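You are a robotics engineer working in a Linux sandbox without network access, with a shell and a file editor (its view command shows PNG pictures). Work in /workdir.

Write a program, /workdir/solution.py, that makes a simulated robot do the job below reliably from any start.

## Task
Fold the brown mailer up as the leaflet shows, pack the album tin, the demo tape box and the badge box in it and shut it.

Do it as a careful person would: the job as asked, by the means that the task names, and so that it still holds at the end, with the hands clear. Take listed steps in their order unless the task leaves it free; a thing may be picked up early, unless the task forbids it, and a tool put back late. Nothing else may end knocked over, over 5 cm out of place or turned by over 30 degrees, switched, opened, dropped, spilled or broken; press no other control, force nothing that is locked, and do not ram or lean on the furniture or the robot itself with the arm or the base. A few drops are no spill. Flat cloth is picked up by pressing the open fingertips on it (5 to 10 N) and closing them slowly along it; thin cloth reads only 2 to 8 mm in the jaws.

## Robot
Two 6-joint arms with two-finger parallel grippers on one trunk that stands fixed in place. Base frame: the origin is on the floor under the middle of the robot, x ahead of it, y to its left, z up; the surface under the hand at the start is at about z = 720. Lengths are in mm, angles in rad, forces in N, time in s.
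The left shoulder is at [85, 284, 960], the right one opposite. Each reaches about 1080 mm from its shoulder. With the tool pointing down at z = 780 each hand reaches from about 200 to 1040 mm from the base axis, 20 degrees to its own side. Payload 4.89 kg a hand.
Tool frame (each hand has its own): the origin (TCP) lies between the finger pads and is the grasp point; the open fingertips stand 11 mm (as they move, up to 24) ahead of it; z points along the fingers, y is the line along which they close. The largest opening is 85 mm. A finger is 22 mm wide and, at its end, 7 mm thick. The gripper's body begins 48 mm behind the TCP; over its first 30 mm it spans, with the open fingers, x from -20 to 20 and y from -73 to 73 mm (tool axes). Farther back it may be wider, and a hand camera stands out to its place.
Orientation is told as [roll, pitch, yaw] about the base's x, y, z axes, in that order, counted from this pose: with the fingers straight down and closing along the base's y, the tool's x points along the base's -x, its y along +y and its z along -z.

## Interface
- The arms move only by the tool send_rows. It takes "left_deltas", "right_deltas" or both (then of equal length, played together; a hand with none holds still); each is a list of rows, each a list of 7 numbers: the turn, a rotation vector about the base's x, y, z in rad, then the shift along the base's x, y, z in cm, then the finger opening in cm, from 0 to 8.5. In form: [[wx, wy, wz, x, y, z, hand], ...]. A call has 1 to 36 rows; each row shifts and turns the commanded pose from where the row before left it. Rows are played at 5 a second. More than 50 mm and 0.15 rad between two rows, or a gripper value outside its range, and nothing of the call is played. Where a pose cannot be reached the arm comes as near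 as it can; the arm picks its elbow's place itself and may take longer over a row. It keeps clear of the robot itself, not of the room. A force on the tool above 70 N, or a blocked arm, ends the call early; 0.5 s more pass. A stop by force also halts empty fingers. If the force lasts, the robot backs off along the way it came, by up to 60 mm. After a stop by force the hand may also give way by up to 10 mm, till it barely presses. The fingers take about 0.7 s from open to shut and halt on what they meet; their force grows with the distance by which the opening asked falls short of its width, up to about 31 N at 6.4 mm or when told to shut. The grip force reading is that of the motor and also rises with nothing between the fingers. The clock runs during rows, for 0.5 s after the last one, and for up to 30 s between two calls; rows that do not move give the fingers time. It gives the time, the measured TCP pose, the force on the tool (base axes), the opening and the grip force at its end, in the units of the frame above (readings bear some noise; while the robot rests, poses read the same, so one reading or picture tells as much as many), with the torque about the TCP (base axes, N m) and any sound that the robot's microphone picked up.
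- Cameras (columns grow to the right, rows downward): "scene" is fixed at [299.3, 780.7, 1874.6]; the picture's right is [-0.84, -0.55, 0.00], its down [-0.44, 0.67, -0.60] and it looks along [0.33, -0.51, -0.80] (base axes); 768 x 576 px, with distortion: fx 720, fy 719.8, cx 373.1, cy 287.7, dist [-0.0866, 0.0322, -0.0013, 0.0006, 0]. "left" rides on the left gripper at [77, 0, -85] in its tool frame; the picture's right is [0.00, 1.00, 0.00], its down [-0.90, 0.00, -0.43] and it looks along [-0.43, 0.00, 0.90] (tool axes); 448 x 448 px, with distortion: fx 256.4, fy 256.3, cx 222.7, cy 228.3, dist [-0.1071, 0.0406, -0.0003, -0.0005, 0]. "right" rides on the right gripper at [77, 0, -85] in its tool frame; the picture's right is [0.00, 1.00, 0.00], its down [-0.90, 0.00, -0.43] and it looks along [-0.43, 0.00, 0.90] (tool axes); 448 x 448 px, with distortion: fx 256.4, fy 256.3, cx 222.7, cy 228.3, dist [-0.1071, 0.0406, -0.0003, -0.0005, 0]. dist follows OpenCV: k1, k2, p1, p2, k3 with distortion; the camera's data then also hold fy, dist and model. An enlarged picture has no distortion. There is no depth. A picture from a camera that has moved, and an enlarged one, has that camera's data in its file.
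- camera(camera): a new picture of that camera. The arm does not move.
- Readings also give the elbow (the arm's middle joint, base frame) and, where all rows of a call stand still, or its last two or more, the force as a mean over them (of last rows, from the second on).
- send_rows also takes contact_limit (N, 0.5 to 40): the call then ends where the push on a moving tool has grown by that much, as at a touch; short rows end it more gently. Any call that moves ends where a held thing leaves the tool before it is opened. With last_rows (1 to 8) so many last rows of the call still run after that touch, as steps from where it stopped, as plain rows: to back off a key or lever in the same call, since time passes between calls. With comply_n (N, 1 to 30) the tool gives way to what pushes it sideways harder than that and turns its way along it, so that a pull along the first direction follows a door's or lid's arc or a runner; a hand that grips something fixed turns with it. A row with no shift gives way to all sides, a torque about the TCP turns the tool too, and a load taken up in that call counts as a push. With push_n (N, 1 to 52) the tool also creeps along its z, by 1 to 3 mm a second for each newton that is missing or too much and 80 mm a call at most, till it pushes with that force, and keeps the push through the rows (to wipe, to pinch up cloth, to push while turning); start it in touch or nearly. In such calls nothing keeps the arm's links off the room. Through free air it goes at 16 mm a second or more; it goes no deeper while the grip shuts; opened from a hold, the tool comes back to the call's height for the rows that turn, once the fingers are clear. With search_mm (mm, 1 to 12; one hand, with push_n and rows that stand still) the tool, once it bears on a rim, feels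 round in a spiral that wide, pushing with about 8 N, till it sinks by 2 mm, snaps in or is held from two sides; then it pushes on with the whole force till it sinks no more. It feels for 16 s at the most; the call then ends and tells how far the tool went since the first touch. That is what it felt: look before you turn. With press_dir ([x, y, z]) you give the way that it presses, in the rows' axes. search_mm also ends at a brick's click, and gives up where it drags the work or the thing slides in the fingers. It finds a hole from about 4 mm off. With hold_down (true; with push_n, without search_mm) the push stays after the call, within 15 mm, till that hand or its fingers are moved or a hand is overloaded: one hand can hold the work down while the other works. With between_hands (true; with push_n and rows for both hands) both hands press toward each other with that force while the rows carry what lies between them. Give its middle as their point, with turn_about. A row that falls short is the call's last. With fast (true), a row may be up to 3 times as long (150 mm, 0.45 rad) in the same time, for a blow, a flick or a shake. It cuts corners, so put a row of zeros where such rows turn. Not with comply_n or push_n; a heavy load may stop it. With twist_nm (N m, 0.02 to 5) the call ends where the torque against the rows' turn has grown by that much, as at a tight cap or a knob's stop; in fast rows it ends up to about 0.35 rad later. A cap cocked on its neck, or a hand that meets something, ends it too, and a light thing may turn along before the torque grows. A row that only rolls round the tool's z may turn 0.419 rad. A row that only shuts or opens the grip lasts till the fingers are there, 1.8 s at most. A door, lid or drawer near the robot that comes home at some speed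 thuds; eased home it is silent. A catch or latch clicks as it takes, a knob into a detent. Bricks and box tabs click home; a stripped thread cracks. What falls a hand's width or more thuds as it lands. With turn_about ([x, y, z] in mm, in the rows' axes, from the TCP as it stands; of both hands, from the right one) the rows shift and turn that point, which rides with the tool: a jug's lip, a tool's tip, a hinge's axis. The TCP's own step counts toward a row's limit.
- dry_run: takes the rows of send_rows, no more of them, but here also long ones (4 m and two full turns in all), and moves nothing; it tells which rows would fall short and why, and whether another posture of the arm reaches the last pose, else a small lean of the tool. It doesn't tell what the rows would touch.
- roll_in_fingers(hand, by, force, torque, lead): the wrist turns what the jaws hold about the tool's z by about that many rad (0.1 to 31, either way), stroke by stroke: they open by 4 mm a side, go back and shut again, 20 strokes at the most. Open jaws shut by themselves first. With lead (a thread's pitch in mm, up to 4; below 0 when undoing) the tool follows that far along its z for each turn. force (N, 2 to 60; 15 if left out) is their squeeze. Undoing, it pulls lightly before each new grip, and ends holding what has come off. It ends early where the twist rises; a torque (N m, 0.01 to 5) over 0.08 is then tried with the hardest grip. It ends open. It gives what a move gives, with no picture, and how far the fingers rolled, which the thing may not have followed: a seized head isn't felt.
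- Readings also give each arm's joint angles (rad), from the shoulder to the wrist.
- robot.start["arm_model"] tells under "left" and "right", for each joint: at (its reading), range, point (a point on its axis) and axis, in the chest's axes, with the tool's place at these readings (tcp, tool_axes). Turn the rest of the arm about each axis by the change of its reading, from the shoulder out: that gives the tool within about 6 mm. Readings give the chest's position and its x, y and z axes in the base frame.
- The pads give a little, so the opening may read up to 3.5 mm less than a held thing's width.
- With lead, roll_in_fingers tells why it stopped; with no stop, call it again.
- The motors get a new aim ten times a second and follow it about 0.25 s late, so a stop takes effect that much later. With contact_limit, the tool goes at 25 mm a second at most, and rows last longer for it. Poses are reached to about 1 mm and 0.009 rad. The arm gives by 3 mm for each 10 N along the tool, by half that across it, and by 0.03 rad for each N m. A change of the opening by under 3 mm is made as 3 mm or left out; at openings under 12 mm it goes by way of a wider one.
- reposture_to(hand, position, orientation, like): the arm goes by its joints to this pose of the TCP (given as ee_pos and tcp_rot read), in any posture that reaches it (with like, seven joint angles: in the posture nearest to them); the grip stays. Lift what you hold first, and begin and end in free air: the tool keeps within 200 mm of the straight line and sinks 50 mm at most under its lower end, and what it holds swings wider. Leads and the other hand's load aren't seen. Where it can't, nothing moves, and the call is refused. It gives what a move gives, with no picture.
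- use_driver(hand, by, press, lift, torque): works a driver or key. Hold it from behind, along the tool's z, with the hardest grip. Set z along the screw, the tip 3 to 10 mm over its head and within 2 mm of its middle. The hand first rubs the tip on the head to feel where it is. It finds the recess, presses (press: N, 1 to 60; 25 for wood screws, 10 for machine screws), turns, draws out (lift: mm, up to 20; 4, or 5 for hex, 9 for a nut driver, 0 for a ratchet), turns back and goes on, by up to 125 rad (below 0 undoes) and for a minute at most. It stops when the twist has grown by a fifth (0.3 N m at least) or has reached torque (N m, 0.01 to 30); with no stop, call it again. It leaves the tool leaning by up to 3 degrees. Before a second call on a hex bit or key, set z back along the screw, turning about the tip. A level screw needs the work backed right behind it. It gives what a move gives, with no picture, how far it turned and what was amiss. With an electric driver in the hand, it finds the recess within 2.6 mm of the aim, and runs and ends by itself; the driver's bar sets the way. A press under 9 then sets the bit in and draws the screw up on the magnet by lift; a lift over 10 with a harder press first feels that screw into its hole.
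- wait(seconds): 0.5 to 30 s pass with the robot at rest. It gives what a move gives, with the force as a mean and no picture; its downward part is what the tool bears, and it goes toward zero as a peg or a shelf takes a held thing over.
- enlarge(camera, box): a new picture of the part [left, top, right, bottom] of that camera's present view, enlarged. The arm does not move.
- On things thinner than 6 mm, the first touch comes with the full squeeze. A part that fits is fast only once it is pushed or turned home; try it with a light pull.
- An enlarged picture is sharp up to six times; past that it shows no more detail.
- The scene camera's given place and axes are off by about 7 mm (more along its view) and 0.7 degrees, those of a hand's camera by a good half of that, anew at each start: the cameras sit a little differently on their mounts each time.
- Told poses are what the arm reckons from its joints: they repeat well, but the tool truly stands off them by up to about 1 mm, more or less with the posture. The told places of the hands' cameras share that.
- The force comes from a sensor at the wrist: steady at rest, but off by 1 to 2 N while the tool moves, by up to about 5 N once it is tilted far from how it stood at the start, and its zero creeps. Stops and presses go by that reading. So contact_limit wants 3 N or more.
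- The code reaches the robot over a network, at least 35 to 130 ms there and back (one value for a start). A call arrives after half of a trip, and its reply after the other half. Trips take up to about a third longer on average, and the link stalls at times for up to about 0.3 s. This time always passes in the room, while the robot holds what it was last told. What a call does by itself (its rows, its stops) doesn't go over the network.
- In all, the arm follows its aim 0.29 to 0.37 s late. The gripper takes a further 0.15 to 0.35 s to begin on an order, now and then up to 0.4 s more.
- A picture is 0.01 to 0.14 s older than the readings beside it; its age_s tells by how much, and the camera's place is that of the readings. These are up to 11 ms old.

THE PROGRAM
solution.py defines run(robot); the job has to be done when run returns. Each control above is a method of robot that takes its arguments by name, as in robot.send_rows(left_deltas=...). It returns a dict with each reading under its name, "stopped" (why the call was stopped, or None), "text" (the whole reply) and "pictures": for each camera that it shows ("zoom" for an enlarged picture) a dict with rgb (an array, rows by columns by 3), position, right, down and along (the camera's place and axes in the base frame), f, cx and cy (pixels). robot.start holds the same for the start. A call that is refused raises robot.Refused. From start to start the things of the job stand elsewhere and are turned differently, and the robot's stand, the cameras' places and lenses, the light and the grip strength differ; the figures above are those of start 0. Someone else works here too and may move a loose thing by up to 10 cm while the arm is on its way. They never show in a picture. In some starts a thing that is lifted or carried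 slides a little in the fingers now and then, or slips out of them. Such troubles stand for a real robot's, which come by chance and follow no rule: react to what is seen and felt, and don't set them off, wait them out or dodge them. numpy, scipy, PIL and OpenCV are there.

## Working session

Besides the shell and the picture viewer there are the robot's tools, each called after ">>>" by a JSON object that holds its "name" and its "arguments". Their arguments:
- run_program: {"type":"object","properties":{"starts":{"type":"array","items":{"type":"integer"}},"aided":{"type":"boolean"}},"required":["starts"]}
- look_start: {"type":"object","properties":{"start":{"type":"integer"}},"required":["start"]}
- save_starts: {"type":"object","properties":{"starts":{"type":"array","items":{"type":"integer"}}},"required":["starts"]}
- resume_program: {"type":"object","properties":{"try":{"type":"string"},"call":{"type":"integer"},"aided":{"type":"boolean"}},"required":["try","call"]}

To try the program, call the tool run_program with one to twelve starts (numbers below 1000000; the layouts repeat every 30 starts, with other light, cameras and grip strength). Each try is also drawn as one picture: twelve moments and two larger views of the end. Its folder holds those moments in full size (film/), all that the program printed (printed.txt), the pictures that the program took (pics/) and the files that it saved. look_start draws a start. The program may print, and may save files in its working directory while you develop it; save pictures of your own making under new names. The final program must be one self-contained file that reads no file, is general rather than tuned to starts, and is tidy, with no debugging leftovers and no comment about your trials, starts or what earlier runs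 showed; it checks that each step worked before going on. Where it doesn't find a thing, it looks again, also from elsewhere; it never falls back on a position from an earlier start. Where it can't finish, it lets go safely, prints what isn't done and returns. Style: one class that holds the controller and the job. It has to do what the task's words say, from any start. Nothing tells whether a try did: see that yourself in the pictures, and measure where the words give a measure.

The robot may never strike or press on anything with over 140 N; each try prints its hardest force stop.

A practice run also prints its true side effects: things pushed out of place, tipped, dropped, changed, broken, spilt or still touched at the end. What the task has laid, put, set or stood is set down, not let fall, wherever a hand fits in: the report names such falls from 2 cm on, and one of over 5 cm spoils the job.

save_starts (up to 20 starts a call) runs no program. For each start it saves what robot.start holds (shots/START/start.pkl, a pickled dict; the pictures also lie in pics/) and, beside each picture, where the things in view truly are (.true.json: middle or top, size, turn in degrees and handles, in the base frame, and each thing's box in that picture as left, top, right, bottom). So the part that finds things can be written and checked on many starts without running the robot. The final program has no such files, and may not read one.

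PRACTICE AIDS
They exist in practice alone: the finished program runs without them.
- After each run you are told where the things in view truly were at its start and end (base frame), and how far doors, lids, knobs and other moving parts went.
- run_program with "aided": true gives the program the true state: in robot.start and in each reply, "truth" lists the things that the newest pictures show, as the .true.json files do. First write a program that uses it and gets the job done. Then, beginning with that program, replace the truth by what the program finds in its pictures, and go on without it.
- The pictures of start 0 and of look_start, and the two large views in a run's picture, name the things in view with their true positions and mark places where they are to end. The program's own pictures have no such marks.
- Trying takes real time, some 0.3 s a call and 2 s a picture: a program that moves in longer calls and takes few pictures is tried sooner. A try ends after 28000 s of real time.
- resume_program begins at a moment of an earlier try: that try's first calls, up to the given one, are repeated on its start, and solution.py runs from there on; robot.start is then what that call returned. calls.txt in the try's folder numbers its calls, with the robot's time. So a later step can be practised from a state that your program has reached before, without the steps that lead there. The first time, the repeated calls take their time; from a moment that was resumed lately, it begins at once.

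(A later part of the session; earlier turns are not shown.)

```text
truly, parts that move: brown mailer front wall turns from 90 (shut) to 0 (open) degrees: 0 at the start, 0 to 161.8 on the way, 89.3 at the end; brown mailer right front ear turns from 90 (shut) to 0 (open) degrees: -0 at the start, -78.8 to 169.2 on the way, 89.6 at the end; brown mailer right outer wall turns from 90 (shut) to 0 (open) degrees: -0 at the start, -0.5 to 90.3 on the way, 89.6 at the end; brown mailer left front ear turns from 90 (shut) to 0 (open) degrees: -0 at the start, -78.8 to 171.3 on the way, 89.5 at the end; brown mailer right wall top turns from 90 (shut) to 0 (open) degrees: 0 at the start, 0 to 99.3 on the way, 85.5 at the end; brown mailer back wall turns from 90 (shut) to 0 (open) degrees: -0 at the start, -0.1 to 136.9 on the way, 90.9 at the end; brown mailer left outer wall turns from 90 (shut) to 0 (open) degrees: 0 at the start, 0 to 90.3 on the way, 89.6 at the end; brown mailer right inner wall turns from 90 (shut) to 0 (open) degrees: 0 at the start, 0 to 110 on the way, 94 at the end
The mailer is folded, packed and shut.

start 38: the program ran to its end; ended at 589 s after 258 calls; force stops 0; side effects: none; picture: runs/053_start38/film.png
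truly, at the start (base frame, mm): brown mailer middle [710.0, 242.0, 721.0], turned -106.0 degrees; album tin middle [749.0, -30.0, 728.0], turned -119.0 degrees; brown mailer inside top [714.0, 241.0, 723.0], turned -106.0 degrees; demo tape box middle [858.0, -44.0, 728.0], turned -73.0 degrees; badge box middle [797.0, -165.0, 728.0], turned -12.0 degrees; brown mailer front wall middle [616.0, 269.0, 721.0], turned to 0.0 degrees (shut 90.0, open 0.0); brown mailer right front ear middle [585.0, 155.0, 721.0], turned to -0.0 degrees (shut 90.0, open 0.0); brown mailer left front ear middle [649.0, 381.0, 721.0], turned to -0.0 degrees (shut 90.0, open 0.0); brown mailer right outer wall middle [674.0, 117.0, 721.0], turned to 0.0 degrees (shut 90.0, open 0.0); brown mailer right wall top middle [664.0, 79.0, 721.0], turned to 0.0 degrees (shut 90.0, open 0.0); brown mailer left outer wall middle [746.0, 367.0, 721.0], turned to 0.0 degrees (shut 90.0, open 0.0); brown mailer right inner wall middle [653.0, 41.0, 721.0], turned to 0.0 degrees (shut 90.0, open 0.0); red-dot key middle [728.0, -255.0, 730.0], turned -87.0 degrees; brown mailer left wall top middle [757.0, 405.0, 721.0], turned to 0.0 degrees (shut 90.0, open 0.0); brown mailer back wall middle [805.0, 215.0, 721.0], turned to -0.0 degrees (shut 90.0, open 0.0); brown mailer right back ear middle [771.0, 102.0, 721.0], turned to 0.0 degrees (shut 90.0, open 0.0)
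truly, at the end (base frame, mm): brown mailer middle [703.0, 217.0, 721.0], turned -92.0 degrees; brown mailer right wall top middle [700.0, 127.0, 795.0], turned to 85.3 degrees (shut 90.0, open 0.0); brown mailer right front ear middle [665.0, 129.0, 757.0], turned to 89.6 degrees (shut 90.0, open 0.0); brown mailer right outer wall middle [700.0, 124.0, 758.0], turned to 89.6 degrees (shut 90.0, open 0.0); brown mailer right lid wing middle [701.0, 136.0, 766.0], turned to 90.6 degrees (shut 90.0, open 0.0); brown mailer right inner wall middle [700.0, 131.0, 759.0], turned to 94.1 degrees (shut 90.0, open 0.0); brown mailer lid middle [704.0, 217.0, 794.0], turned to 89.7 degrees (shut 90.0, open 0.0); brown mailer left wall top middle [707.0, 307.0, 795.0], turned to 88.2 degrees (shut 90.0, open 0.0); brown mailer back wall middle [764.0, 215.0, 758.0], turned to 91.0 degrees (shut 90.0, open 0.0); brown mailer left lid wing middle [707.0, 299.0, 766.0], turned to 89.3 degrees (shut 90.0, open 0.0); brown mailer left inner wall middle [707.0, 304.0, 759.0], turned to 91.2 degrees (shut 90.0, open 0.0); brown mailer tuck flap middle [644.0, 220.0, 760.0], turned to 89.9 degrees (shut 90.0, open 0.0); brown mailer front wall middle [641.0, 220.0, 758.0], turned to 89.3 degrees (shut 90.0, open 0.0); brown mailer left outer wall middle [707.0, 311.0, 758.0], turned to 89.6 degrees (shut 90.0, open 0.0); red-dot key middle [728.0, -255.0, 730.0], turned -87.0 degrees; black-dot key middle [723.0, -320.0, 730.0], turned -92.0 degrees
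truly, parts that move: brown mailer front wall turns from 90 (shut) to 0 (open) degrees: 0 at the start, 0 to 161.8 on the way, 89.3 at the end; brown mailer right front ear turns from 90 (shut) to 0 (open) degrees: -0 at the start, -78.8 to 170 on the way, 89.6 at the end; brown mailer left front ear turns from 90 (shut) to 0 (open) degrees: -0 at the start, -78.8 to 170.9 on the way, 89.5 at the end; brown mailer right outer wall turns from 90 (shut) to 0 (open) degrees: 0 at the start, -0.2 to 90.3 on the way, 89.6 at the end; brown mailer right wall top turns from 90 (shut) to 0 (open) degrees: 0 at the start, 0 to 99.4 on the way, 85.3 at the end; brown mailer left outer wall turns from 90 (shut) to 0 (open) degrees: 0 at the start, 0 to 90.3 on the way, 89.6 at the end; brown mailer right inner wall turns from 90 (shut) to 0 (open) degrees: 0 at the start, 0 to 109.5 on the way, 94.1 at the end; brown mailer left wall top turns from 90 (shut) to 0 (open) degrees: 0 at the start, 0 to 99.5 on the way, 88.2 at the end
The mailer is folded, packed and shut.

start 39: the program ran to its end; ended at 580 s after 255 calls; force stops 0; side effects: none; picture: runs/053_start39/film.png
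truly, at the start (base frame, mm): brown mailer middle [730.0, 238.0, 721.0], turned -70.0 degrees; album tin middle [683.0, -76.0, 728.0], turned -163.0 degrees; brown mailer inside top [734.0, 239.0, 723.0], turned -70.0 degrees; demo tape box middle [841.0, -129.0, 728.0], turned -11.0 degrees; badge box middle [620.0, -199.0, 728.0], turned -103.0 degrees; red-dot key middle [678.0, -305.0, 730.0], turned -87.0 degrees; black-dot key middle [673.0, -370.0, 730.0], turned -92.0 degrees; brown mailer left front ear middle [599.0, 314.0, 721.0], turned to -0.0 degrees (shut 90.0, open 0.0); brown mailer front wall middle [638.0, 204.0, 721.0], turned to 0.0 degrees (shut 90.0, open 0.0); brown mailer left outer wall middle [685.0, 360.0, 721.0], turned to 0.0 degrees (shut 90.0, open 0.0); sharp key middle [643.0, -450.0, 736.0], turned -87.0 degrees; brown mailer left wall top middle [671.0, 397.0, 721.0], turned to 0.0 degrees (shut 90.0, open 0.0); brown mailer left inner wall middle [658.0, 434.0, 721.0], turned to 0.0 degrees (shut 90.0, open 0.0); trackball ball middle [839.0, -233.0, 744.0], turned 13.0 degrees; odds dish middle [839.0, -233.0, 729.0], turned 24.0 degrees; purple-dot key middle [848.0, -305.0, 730.0], turned -88.0 degrees
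truly, at the end (base frame, mm): brown mailer middle [672.0, 248.0, 721.0], turned -93.0 degrees; brown mailer right wall top middle [667.0, 158.0, 795.0], turned to 87.4 degrees (shut 90.0, open 0.0); brown mailer right front ear middle [633.0, 160.0, 757.0], turned to 89.5 degrees (shut 90.0, open 0.0); brown mailer right outer wall middle [667.0, 154.0, 758.0], turned to 89.6 degrees (shut 90.0, open 0.0); brown mailer right lid wing middle [668.0, 166.0, 766.0], turned to 90.7 degrees (shut 90.0, open 0.0); brown mailer right inner wall middle [667.0, 162.0, 759.0], turned to 92.0 degrees (shut 90.0, open 0.0); brown mailer lid middle [673.0, 248.0, 794.0], turned to 89.6 degrees (shut 90.0, open 0.0); brown mailer left wall top middle [677.0, 338.0, 795.0], turned to 88.7 degrees (shut 90.0, open 0.0); brown mailer back wall middle [733.0, 245.0, 758.0], turned to 91.0 degrees (shut 90.0, open 0.0); brown mailer left lid wing middle [677.0, 330.0, 766.0], turned to 89.9 degrees (shut 90.0, open 0.0); brown mailer tuck flap middle [613.0, 251.0, 760.0], turned to 90.1 degrees (shut 90.0, open 0.0); brown mailer left inner wall middle [677.0, 334.0, 759.0], turned to 90.7 degrees (shut 90.0, open 0.0); brown mailer front wall middle [610.0, 251.0, 758.0], turned to 89.2 degrees (shut 90.0, open 0.0); brown mailer left outer wall middle [677.0, 341.0, 758.0], turned to 89.6 degrees (shut 90.0, open 0.0); red-dot key middle [678.0, -305.0, 730.0], turned -87.0 degrees; trackball ball middle [839.0, -233.0, 744.0], turned 13.0 degrees
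truly, parts that move: brown mailer left front ear turns from 90 (shut) to 0 (open) degrees: -0 at the start, -78.8 to 168.9 on the way, 89.5 at the end; brown mailer front wall turns from 90 (shut) to 0 (open) degrees: 0 at the start, 0 to 161.9 on the way, 89.2 at the end; brown mailer left outer wall turns from 90 (shut) to 0 (open) degrees: 0 at the start, 0 to 90 on the way, 89.6 at the end; brown mailer left wall top turns from 90 (shut) to 0 (open) degrees: 0 at the start, 0 to 98.3 on the way, 88.7 at the end; brown mailer left inner wall turns from 90 (shut) to 0 (open) degrees: 0 at the start, 0 to 108.6 on the way, 90.7 at the end; brown mailer right outer wall turns from 90 (shut) to 0 (open) degrees: 0 at the start, -0.5 to 90.3 on the way, 89.6 at the end; brown mailer back wall turns from 90 (shut) to 0 (open) degrees: -0 at the start, -0.1 to 136.1 on the way, 91 at the end; brown mailer right front ear turns from 90 (shut) to 0 (open) degrees: -0 at the start, -78.8 to 170.1 on the way, 89.5 at the end
The mailer is folded, packed and shut.

start 40: the program ran to its end; ended at 588 s after 257 calls; force stops 0; side effects: none; picture: runs/053_start40/film.png
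truly, at the start (base frame, mm): brown mailer middle [708.0, 174.0, 721.0], turned -68.0 degrees; album tin middle [595.0, -204.0, 728.0], turned -19.0 degrees; brown mailer inside top [712.0, 175.0, 723.0], turned -68.0 degrees; demo tape box middle [703.0, -158.0, 728.0], turned -100.0 degrees; badge box middle [796.0, -238.0, 728.0], turned -170.0 degrees; brown mailer left outer wall middle [660.0, 295.0, 721.0], turned to -0.0 degrees (shut 90.0, open 0.0); brown mailer left back ear middle [755.0, 319.0, 722.0], turned to 0.0 degrees (shut 90.0, open 0.0); brown mailer back wall middle [799.0, 210.0, 722.0], turned to 0.0 degrees (shut 90.0, open 0.0); red-dot key middle [628.0, -305.0, 730.0], turned -87.0 degrees; brown mailer left wall top middle [646.0, 332.0, 721.0], turned to 0.0 degrees (shut 90.0, open 0.0); brown mailer left front ear middle [575.0, 248.0, 721.0], turned to -0.0 degrees (shut 90.0, open 0.0); brown mailer front wall middle [617.0, 138.0, 721.0], turned to 0.0 degrees (shut 90.0, open 0.0); black-dot key middle [623.0, -370.0, 730.0], turned -92.0 degrees; brown mailer left inner wall middle [631.0, 368.0, 721.0], turned to 0.0 degrees (shut 90.0, open 0.0); purple-dot key middle [798.0, -305.0, 730.0], turned -88.0 degrees; yellow-dot key middle [798.0, -370.0, 730.0], turned -93.0 degrees
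truly, at the end (base frame, mm): brown mailer middle [617.0, 254.0, 721.0], turned -91.0 degrees; brown mailer right wall top middle [615.0, 164.0, 795.0], turned to 87.7 degrees (shut 90.0, open 0.0); brown mailer right front ear middle [580.0, 165.0, 757.0], turned to 89.5 degrees (shut 90.0, open 0.0); brown mailer right outer wall middle [614.0, 161.0, 758.0], turned to 89.6 degrees (shut 90.0, open 0.0); brown mailer right lid wing middle [615.0, 172.0, 767.0], turned to 90.2 degrees (shut 90.0, open 0.0); brown mailer right inner wall middle [615.0, 168.0, 759.0], turned to 91.7 degrees (shut 90.0, open 0.0); brown mailer lid middle [617.0, 254.0, 794.0], turned to 89.5 degrees (shut 90.0, open 0.0); brown mailer left wall top middle [619.0, 345.0, 795.0], turned to 88.7 degrees (shut 90.0, open 0.0); brown mailer back wall middle [678.0, 253.0, 758.0], turned to 90.9 degrees (shut 90.0, open 0.0); brown mailer left lid wing middle [619.0, 337.0, 767.0], turned to 89.4 degrees (shut 90.0, open 0.0); brown mailer left inner wall middle [619.0, 341.0, 759.0], turned to 90.7 degrees (shut 90.0, open 0.0); brown mailer tuck flap middle [558.0, 256.0, 761.0], turned to 90.1 degrees (shut 90.0, open 0.0); brown mailer front wall middle [555.0, 256.0, 758.0], turned to 89.3 degrees (shut 90.0, open 0.0); brown mailer left outer wall middle [619.0, 348.0, 758.0], turned to 89.6 degrees (shut 90.0, open 0.0); red-dot key middle [628.0, -305.0, 730.0], turned -87.0 degrees; black-dot key middle [623.0, -370.0, 730.0], turned -92.0 degrees
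truly, parts that move: brown mailer left outer wall turns from 90 (shut) to 0 (open) degrees: -0 at the start, -0 to 90.3 on the way, 89.6 at the end; brown mailer left back ear turns from 90 (shut) to 0 (open) degrees: 0 at the start, -1.3 to 172 on the way, 89.6 at the end; brown mailer back wall turns from 90 (shut) to 0 (open) degrees: 0 at the start, -0.1 to 136.1 on the way, 90.9 at the end; brown mailer left wall top turns from 90 (shut) to 0 (open) degrees: 0 at the start, 0 to 99.7 on the way, 88.7 at the end; brown mailer left front ear turns from 90 (shut) to 0 (open) degrees: -0 at the start, -78.9 to 168.7 on the way, 89.5 at the end; brown mailer front wall turns from 90 (shut) to 0 (open) degrees: 0 at the start, 0 to 161.7 on the way, 89.3 at the end; brown mailer left inner wall turns from 90 (shut) to 0 (open) degrees: 0 at the start, 0 to 105.1 on the way, 90.7 at the end; brown mailer left lid wing turns from 90 (shut) to 0 (open) degrees: -0 at the start, -0.3 to 172 on the way, 89.4 at the end
The mailer is folded, packed and shut.

start 41: the program ran to its end; ended at 600 s after 268 calls; force stops 0; side effects: none; picture: runs/053_start41/film.png
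truly, at the start (base frame, mm): brown mailer middle [720.0, 276.0, 721.0], turned -112.0 degrees; album tin middle [677.0, -106.0, 728.0], turned 36.0 degrees; brown mailer inside top [723.0, 274.0, 723.0], turned -112.0 degrees; demo tape box middle [970.0, -9.0, 728.0], turned 39.0 degrees; badge box middle [779.0, -105.0, 728.0], turned 111.0 degrees; brown mailer front wall middle [629.0, 312.0, 721.0], turned to 0.0 degrees (shut 90.0, open 0.0); brown mailer right front ear middle [586.0, 202.0, 721.0], turned to -0.0 degrees (shut 90.0, open 0.0); red-dot key middle [728.0, -205.0, 730.0], turned -87.0 degrees; brown mailer left front ear middle [673.0, 421.0, 721.0], turned to -0.0 degrees (shut 90.0, open 0.0); brown mailer right outer wall middle [672.0, 155.0, 721.0], turned to 0.0 degrees (shut 90.0, open 0.0); brown mailer right inner wall middle [642.0, 81.0, 721.0], turned to 0.0 degrees (shut 90.0, open 0.0); brown mailer right wall top middle [657.0, 118.0, 721.0], turned to 0.0 degrees (shut 90.0, open 0.0); black-dot key middle [723.0, -270.0, 730.0], turned -92.0 degrees; brown mailer left outer wall middle [768.0, 396.0, 721.0], turned to 0.0 degrees (shut 90.0, open 0.0); brown mailer back wall middle [811.0, 239.0, 721.0], turned to -0.0 degrees (shut 90.0, open 0.0); brown mailer left wall top middle [783.0, 433.0, 721.0], turned to 0.0 degrees (shut 90.0, open 0.0)
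truly, at the end (base frame, mm): brown mailer middle [697.0, 216.0, 721.0], turned -91.0 degrees; brown mailer right wall top middle [696.0, 125.0, 795.0], turned to 87.8 degrees (shut 90.0, open 0.0); brown mailer right front ear middle [662.0, 126.0, 757.0], turned to 89.5 degrees (shut 90.0, open 0.0); brown mailer right outer wall middle [696.0, 122.0, 758.0], turned to 89.6 degrees (shut 90.0, open 0.0); brown mailer right lid wing middle [697.0, 134.0, 766.0], turned to 90.4 degrees (shut 90.0, open 0.0); brown mailer right inner wall middle [696.0, 129.0, 759.0], turned to 91.6 degrees (shut 90.0, open 0.0); brown mailer lid middle [697.0, 216.0, 794.0], turned to 89.7 degrees (shut 90.0, open 0.0); brown mailer left wall top middle [698.0, 306.0, 795.0], turned to 88.9 degrees (shut 90.0, open 0.0); brown mailer back wall middle [758.0, 215.0, 758.0], turned to 91.0 degrees (shut 90.0, open 0.0); red-dot key middle [728.0, -205.0, 730.0], turned -87.0 degrees; brown mailer left lid wing middle [699.0, 298.0, 766.0], turned to 90.0 degrees (shut 90.0, open 0.0); brown mailer left inner wall middle [698.0, 302.0, 759.0], turned to 90.5 degrees (shut 90.0, open 0.0); brown mailer tuck flap middle [638.0, 216.0, 760.0], turned to 90.0 degrees (shut 90.0, open 0.0); brown mailer front wall middle [635.0, 216.0, 758.0], turned to 89.3 degrees (shut 90.0, open 0.0); brown mailer left outer wall middle [698.0, 309.0, 758.0], turned to 89.6 degrees (shut 90.0, open 0.0); black-dot key middle [723.0, -270.0, 730.0], turned -92.0 degrees
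truly, parts that move: brown mailer front wall turns from 90 (shut) to 0 (open) degrees: 0 at the start, 0 to 161.7 on the way, 89.3 at the end; brown mailer right front ear turns from 90 (shut) to 0 (open) degrees: -0 at the start, -78.8 to 171.9 on the way, 89.5 at the end; brown mailer left front ear turns from 90 (shut) to 0 (open) degrees: -0 at the start, -78.8 to 168 on the way, 89.5 at the end; brown mailer right outer wall turns from 90 (shut) to 0 (open) degrees: 0 at the start, -0.2 to 90.3 on the way, 89.6 at the end; brown mailer right inner wall turns from 90 (shut) to 0 (open) degrees: 0 at the start, 0 to 106.8 on the way, 91.6 at the end; brown mailer right wall top turns from 90 (shut) to 0 (open) degrees: 0 at the start, 0 to 99.2 on the way, 87.8 at the end; brown mailer left outer wall turns from 90 (shut) to 0 (open) degrees: 0 at the start, 0 to 90.3 on the way, 89.6 at the end; brown mailer back wall turns from 90 (shut) to 0 (open) degrees: -0 at the start, -0 to 135.9 on the way, 91 at the end
The mailer is folded, packed and shut.

start 43: the program ran to its end; ended at 626 s after 269 calls; force stops 0; side effects: none; picture: runs/053_start43/film.png
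truly, at the start (base frame, mm): brown mailer middle [719.0, 216.0, 721.0], turned -92.0 degrees; album tin middle [687.0, -126.0, 728.0], turned 71.0 degrees; brown mailer inside top [723.0, 215.0, 723.0], turned -92.0 degrees; demo tape box middle [845.0, -101.0, 728.0], turned -6.0 degrees; badge box middle [880.0, -11.0, 728.0], turned -176.0 degrees; black-dot key middle [723.0, -320.0, 730.0], turned -92.0 degrees; red-dot key middle [728.0, -255.0, 730.0], turned -87.0 degrees; sharp key middle [693.0, -400.0, 736.0], turned -87.0 degrees; sharp key middle [693.0, -450.0, 736.0], turned -92.0 degrees; sharp key middle [693.0, -500.0, 736.0], turned -89.0 degrees; yellow-dot key middle [898.0, -320.0, 730.0], turned -93.0 degrees; purple-dot key middle [898.0, -255.0, 730.0], turned -88.0 degrees; brown mailer left front ear middle [625.0, 336.0, 721.0], turned to -0.0 degrees (shut 90.0, open 0.0); brown mailer front wall middle [621.0, 218.0, 721.0], turned to 0.0 degrees (shut 90.0, open 0.0); sharp key middle [693.0, -550.0, 736.0], turned -93.0 degrees; key frame middle [872.0, -500.0, 736.0], turned -90.0 degrees
truly, at the end (base frame, mm): brown mailer middle [708.0, 214.0, 721.0], turned -94.0 degrees; brown mailer right wall top middle [702.0, 124.0, 795.0], turned to 85.7 degrees (shut 90.0, open 0.0); brown mailer right front ear middle [668.0, 126.0, 757.0], turned to 89.6 degrees (shut 90.0, open 0.0); brown mailer right outer wall middle [701.0, 120.0, 758.0], turned to 89.6 degrees (shut 90.0, open 0.0); brown mailer right lid wing middle [703.0, 132.0, 766.0], turned to 90.5 degrees (shut 90.0, open 0.0); brown mailer right inner wall middle [702.0, 127.0, 759.0], turned to 93.7 degrees (shut 90.0, open 0.0); brown mailer lid middle [708.0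, 214.0, 794.0], turned to 89.8 degrees (shut 90.0, open 0.0); brown mailer left wall top middle [713.0, 304.0, 795.0], turned to 88.8 degrees (shut 90.0, open 0.0); brown mailer back wall middle [768.0, 210.0, 758.0], turned to 90.9 degrees (shut 90.0, open 0.0); brown mailer left lid wing middle [713.0, 295.0, 766.0], turned to 90.4 degrees (shut 90.0, open 0.0); brown mailer left inner wall middle [713.0, 300.0, 759.0], turned to 90.7 degrees (shut 90.0, open 0.0); brown mailer tuck flap middle [649.0, 217.0, 760.0], turned to 89.9 degrees (shut 90.0, open 0.0); brown mailer left outer wall middle [714.0, 307.0, 758.0], turned to 89.6 degrees (shut 90.0, open 0.0); brown mailer front wall middle [646.0, 218.0, 758.0], turned to 89.3 degrees (shut 90.0, open 0.0); red-dot key middle [728.0, -255.0, 730.0], turned -87.0 degrees; black-dot key middle [723.0, -320.0, 730.0], turned -92.0 degrees
truly, parts that move: brown mailer left front ear turns from 90 (shut) to 0 (open) degrees: -0 at the start, -78.8 to 169.8 on the way, 89.5 at the end; brown mailer front wall turns from 90 (shut) to 0 (open) degrees: 0 at the start, -0.1 to 161.9 on the way, 89.3 at the end; brown mailer left outer wall turns from 90 (shut) to 0 (open) degrees: 0 at the start, 0 to 90.3 on the way, 89.6 at the end; brown mailer right front ear turns from 90 (shut) to 0 (open) degrees: -0 at the start, -78.8 to 171.8 on the way, 89.6 at the end; brown mailer left wall top turns from 90 (shut) to 0 (open) degrees: 0 at the start, 0 to 99.3 on the way, 88.8 at the end; brown mailer left inner wall turns from 90 (shut) to 0 (open) degrees: 0 at the start, 0 to 108.1 on the way, 90.7 at the end; brown mailer back wall turns from 90 (shut) to 0 (open) degrees: -0 at the start, -0.1 to 136.5 on the way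, 90.9 at the end; brown mailer right outer wall turns from 90 (shut) to 0 (open) degrees: 0 at the start, -0.5 to 90.3 on the way, 89.6 at the end
The mailer is folded, packed and shut.

start 44: the program ran to its end; ended at 645 s after 271 calls; force stops 0; side effects: none; picture: runs/053_start44/film.png
truly, at the start (base frame, mm): brown mailer middle [727.0, 172.0, 721.0], turned -71.0 degrees; album tin middle [767.0, -156.0, 728.0], turned -115.0 degrees; brown mailer inside top [731.0, 173.0, 723.0], turned -71.0 degrees; demo tape box middle [934.0, 30.0, 728.0], turned -111.0 degrees; badge box middle [900.0, -136.0, 728.0], turned 129.0 degrees; brown mailer left front ear middle [597.0, 251.0, 721.0], turned to -0.0 degrees (shut 90.0, open 0.0); red-dot key middle [728.0, -255.0, 730.0], turned -87.0 degrees; brown mailer front wall middle [635.0, 140.0, 721.0], turned to 0.0 degrees (shut 90.0, open 0.0); black-dot key middle [723.0, -320.0, 730.0], turned -92.0 degrees; brown mailer left outer wall middle [685.0, 294.0, 721.0], turned to 0.0 degrees (shut 90.0, open 0.0); brown mailer left wall top middle [672.0, 332.0, 721.0], turned to 0.0 degrees (shut 90.0, open 0.0); brown mailer left inner wall middle [659.0, 369.0, 721.0], turned to 0.0 degrees (shut 90.0, open 0.0); sharp key middle [693.0, -400.0, 736.0], turned -87.0 degrees; sharp key middle [693.0, -450.0, 736.0], turned -92.0 degrees; brown mailer left back ear middle [780.0, 314.0, 721.0], turned to 0.0 degrees (shut 90.0, open 0.0); brown mailer right front ear middle [674.0, 29.0, 721.0], turned to -0.0 degrees (shut 90.0, open 0.0)
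truly, at the end (base frame, mm): brown mailer right wall top middle [692.0, 124.0, 795.0], turned to 88.3 degrees (shut 90.0, open 0.0); brown mailer right front ear middle [658.0, 124.0, 757.0], turned to 89.5 degrees (shut 90.0, open 0.0); brown mailer right outer wall middle [692.0, 120.0, 758.0], turned to 89.6 degrees (shut 90.0, open 0.0); brown mailer right lid wing middle [693.0, 132.0, 766.0], turned to 91.1 degrees (shut 90.0, open 0.0); brown mailer right inner wall middle [692.0, 128.0, 759.0], turned to 91.1 degrees (shut 90.0, open 0.0); brown mailer lid middle [694.0, 214.0, 793.0], turned to 90.0 degrees (shut 90.0, open 0.0); brown mailer left wall top middle [696.0, 304.0, 795.0], turned to 89.2 degrees (shut 90.0, open 0.0); brown mailer back wall middle [755.0, 213.0, 758.0], turned to 91.0 degrees (shut 90.0, open 0.0); brown mailer left lid wing middle [696.0, 296.0, 766.0], turned to 90.7 degrees (shut 90.0, open 0.0); brown mailer left inner wall middle [696.0, 300.0, 759.0], turned to 90.3 degrees (shut 90.0, open 0.0); brown mailer tuck flap middle [635.0, 215.0, 759.0], turned to 89.7 degrees (shut 90.0, open 0.0); brown mailer front wall middle [632.0, 215.0, 758.0], turned to 89.3 degrees (shut 90.0, open 0.0); brown mailer left outer wall middle [696.0, 307.0, 758.0], turned to 89.6 degrees (shut 90.0, open 0.0); red-dot key middle [728.0, -255.0, 730.0], turned -87.0 degrees; black-dot key middle [723.0, -320.0, 730.0], turned -92.0 degrees; purple-dot key middle [898.0, -255.0, 730.0], turned -88.0 degrees
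truly, parts that move: brown mailer left front ear turns from 90 (shut) to 0 (open) degrees: -0 at the start, -78.9 to 170.6 on the way, 89.5 at the end; brown mailer front wall turns from 90 (shut) to 0 (open) degrees: 0 at the start, 0 to 161.8 on the way, 89.3 at the end; brown mailer left outer wall turns from 90 (shut) to 0 (open) degrees: 0 at the start, 0 to 90.3 on the way, 89.6 at the end; brown mailer left wall top turns from 90 (shut) to 0 (open) degrees: 0 at the start, 0 to 99.5 on the way, 89.2 at the end; brown mailer left inner wall turns from 90 (shut) to 0 (open) degrees: 0 at the start, 0 to 103.9 on the way, 90.3 at the end; brown mailer left back ear turns from 90 (shut) to 0 (open) degrees: 0 at the start, -1.3 to 172 on the way, 89.6 at the end; brown mailer right front ear turns from 90 (shut) to 0 (open) degrees: -0 at the start, -78.9 to 172 on the way, 89.5 at the end; brown mailer back wall turns from 90 (shut) to 0 (open) degrees: -0 at the start, -0.1 to 136.3 on the way, 91 at the end
The mailer is folded, packed and shut.

start 46: the program ran to its end; ended at 641 s after 269 calls; force stops 0; side effects: none; picture: runs/053_start46/film.png
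truly, at the start (base frame, mm): brown mailer middle [683.0, 150.0, 721.0], turned -63.0 degrees; album tin middle [614.0, -204.0, 728.0], turned 155.0 degrees; brown mailer inside top [687.0, 152.0, 723.0], turned -63.0 degrees; demo tape box middle [796.0, -197.0, 728.0], turned -67.0 degrees; badge box middle [961.0, -6.0, 728.0], turned 151.0 degrees; red-dot key middle [678.0, -305.0, 730.0], turned -87.0 degrees; black-dot key middle [673.0, -370.0, 730.0], turned -92.0 degrees; sharp key middle [643.0, -450.0, 736.0], turned -87.0 degrees; brown mailer left back ear middle [715.0, 299.0, 721.0], turned to 0.0 degrees (shut 90.0, open 0.0); brown mailer left inner wall middle [587.0, 336.0, 721.0], turned to 0.0 degrees (shut 90.0, open 0.0); purple-dot key middle [848.0, -305.0, 730.0], turned -88.0 degrees; brown mailer left wall top middle [605.0, 301.0, 721.0], turned to 0.0 degrees (shut 90.0, open 0.0); brown mailer left outer wall middle [623.0, 265.0, 721.0], turned to 0.0 degrees (shut 90.0, open 0.0); brown mailer left lid wing middle [806.0, 336.0, 721.0], turned to 0.0 degrees (shut 90.0, open 0.0); brown mailer right front ear middle [651.0, 1.0, 721.0], turned to -0.0 degrees (shut 90.0, open 0.0); sharp key middle [643.0, -500.0, 736.0], turned -92.0 degrees
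truly, at the end (base frame, mm): brown mailer right wall top middle [657.0, 163.0, 795.0], turned to 86.6 degrees (shut 90.0, open 0.0); brown mailer right front ear middle [623.0, 166.0, 757.0], turned to 89.5 degrees (shut 90.0, open 0.0); brown mailer right outer wall middle [657.0, 160.0, 758.0], turned to 89.6 degrees (shut 90.0, open 0.0); brown mailer right lid wing middle [659.0, 172.0, 766.0], turned to 90.5 degrees (shut 90.0, open 0.0); brown mailer right inner wall middle [657.0, 167.0, 759.0], turned to 92.8 degrees (shut 90.0, open 0.0); brown mailer lid middle [664.0, 253.0, 793.0], turned to 90.4 degrees (shut 90.0, open 0.0); brown mailer left wall top middle [670.0, 343.0, 795.0], turned to 88.9 degrees (shut 90.0, open 0.0); brown mailer back wall middle [724.0, 249.0, 758.0], turned to 90.8 degrees (shut 90.0, open 0.0); brown mailer left lid wing middle [671.0, 335.0, 766.0], turned to 89.9 degrees (shut 90.0, open 0.0); brown mailer left inner wall middle [670.0, 340.0, 759.0], turned to 90.5 degrees (shut 90.0, open 0.0); brown mailer tuck flap middle [605.0, 258.0, 759.0], turned to 89.3 degrees (shut 90.0, open 0.0); brown mailer front wall middle [602.0, 258.0, 758.0], turned to 89.3 degrees (shut 90.0, open 0.0); brown mailer left outer wall middle [670.0, 347.0, 758.0], turned to 89.6 degrees (shut 90.0, open 0.0); red-dot key middle [678.0, -305.0, 730.0], turned -87.0 degrees; black-dot key middle [673.0, -370.0, 730.0], turned -92.0 degrees; purple-dot key middle [848.0, -305.0, 730.0], turned -88.0 degrees
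truly, parts that move: brown mailer left back ear turns from 90 (shut) to 0 (open) degrees: 0 at the start, -1.2 to 172 on the way, 89.6 at the end; brown mailer left inner wall turns from 90 (shut) to 0 (open) degrees: 0 at the start, 0 to 108.5 on the way, 90.5 at the end; brown mailer left wall top turns from 90 (shut) to 0 (open) degrees: 0 at the start, 0 to 99.5 on the way, 88.9 at the end; brown mailer left outer wall turns from 90 (shut) to 0 (open) degrees: 0 at the start, 0 to 90.3 on the way, 89.6 at the end; brown mailer left lid wing turns from 90 (shut) to 0 (open) degrees: 0 at the start, -0.8 to 172 on the way, 89.9 at the end; brown mailer right front ear turns from 90 (shut) to 0 (open) degrees: -0 at the start, -78.8 to 170.6 on the way, 89.5 at the end; brown mailer back wall turns from 90 (shut) to 0 (open) degrees: -0 at the start, -0 to 135 on the way, 90.8 at the end; brown mailer lid turns from 90 (shut) to 0 (open) degrees: -0 at the start, -36.3 to 90.4 on the way, 90.4 at the end
The mailer is folded, packed and shut.
```

```bash
cd /workdir && ls && wc job.py
```

```text
base.py
dev.py
exp.py
exp_full.py
exp_lid.py
full.py
geo.py
job.py
job_036.py
job_042.py
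job_043.py
job_044.py
job_047.py
job_051.py
job_053.py
last.sh
lay.py
lg.sh
log.txt
mk.sh
mock.py
mont.py
pics
runs
shots
side.py
solution.py
start0
t1.py
t10.py
t11.py
t12.py
t13.py
t14.py
t15.py
t16.py
t17.py
t2.py
t3.py
t4.py
t5.py
t6.py
t7.py
t8.py
t9.py
tmp
util.py
views.py
vis.py
 1102  6677 54141 job.py
```

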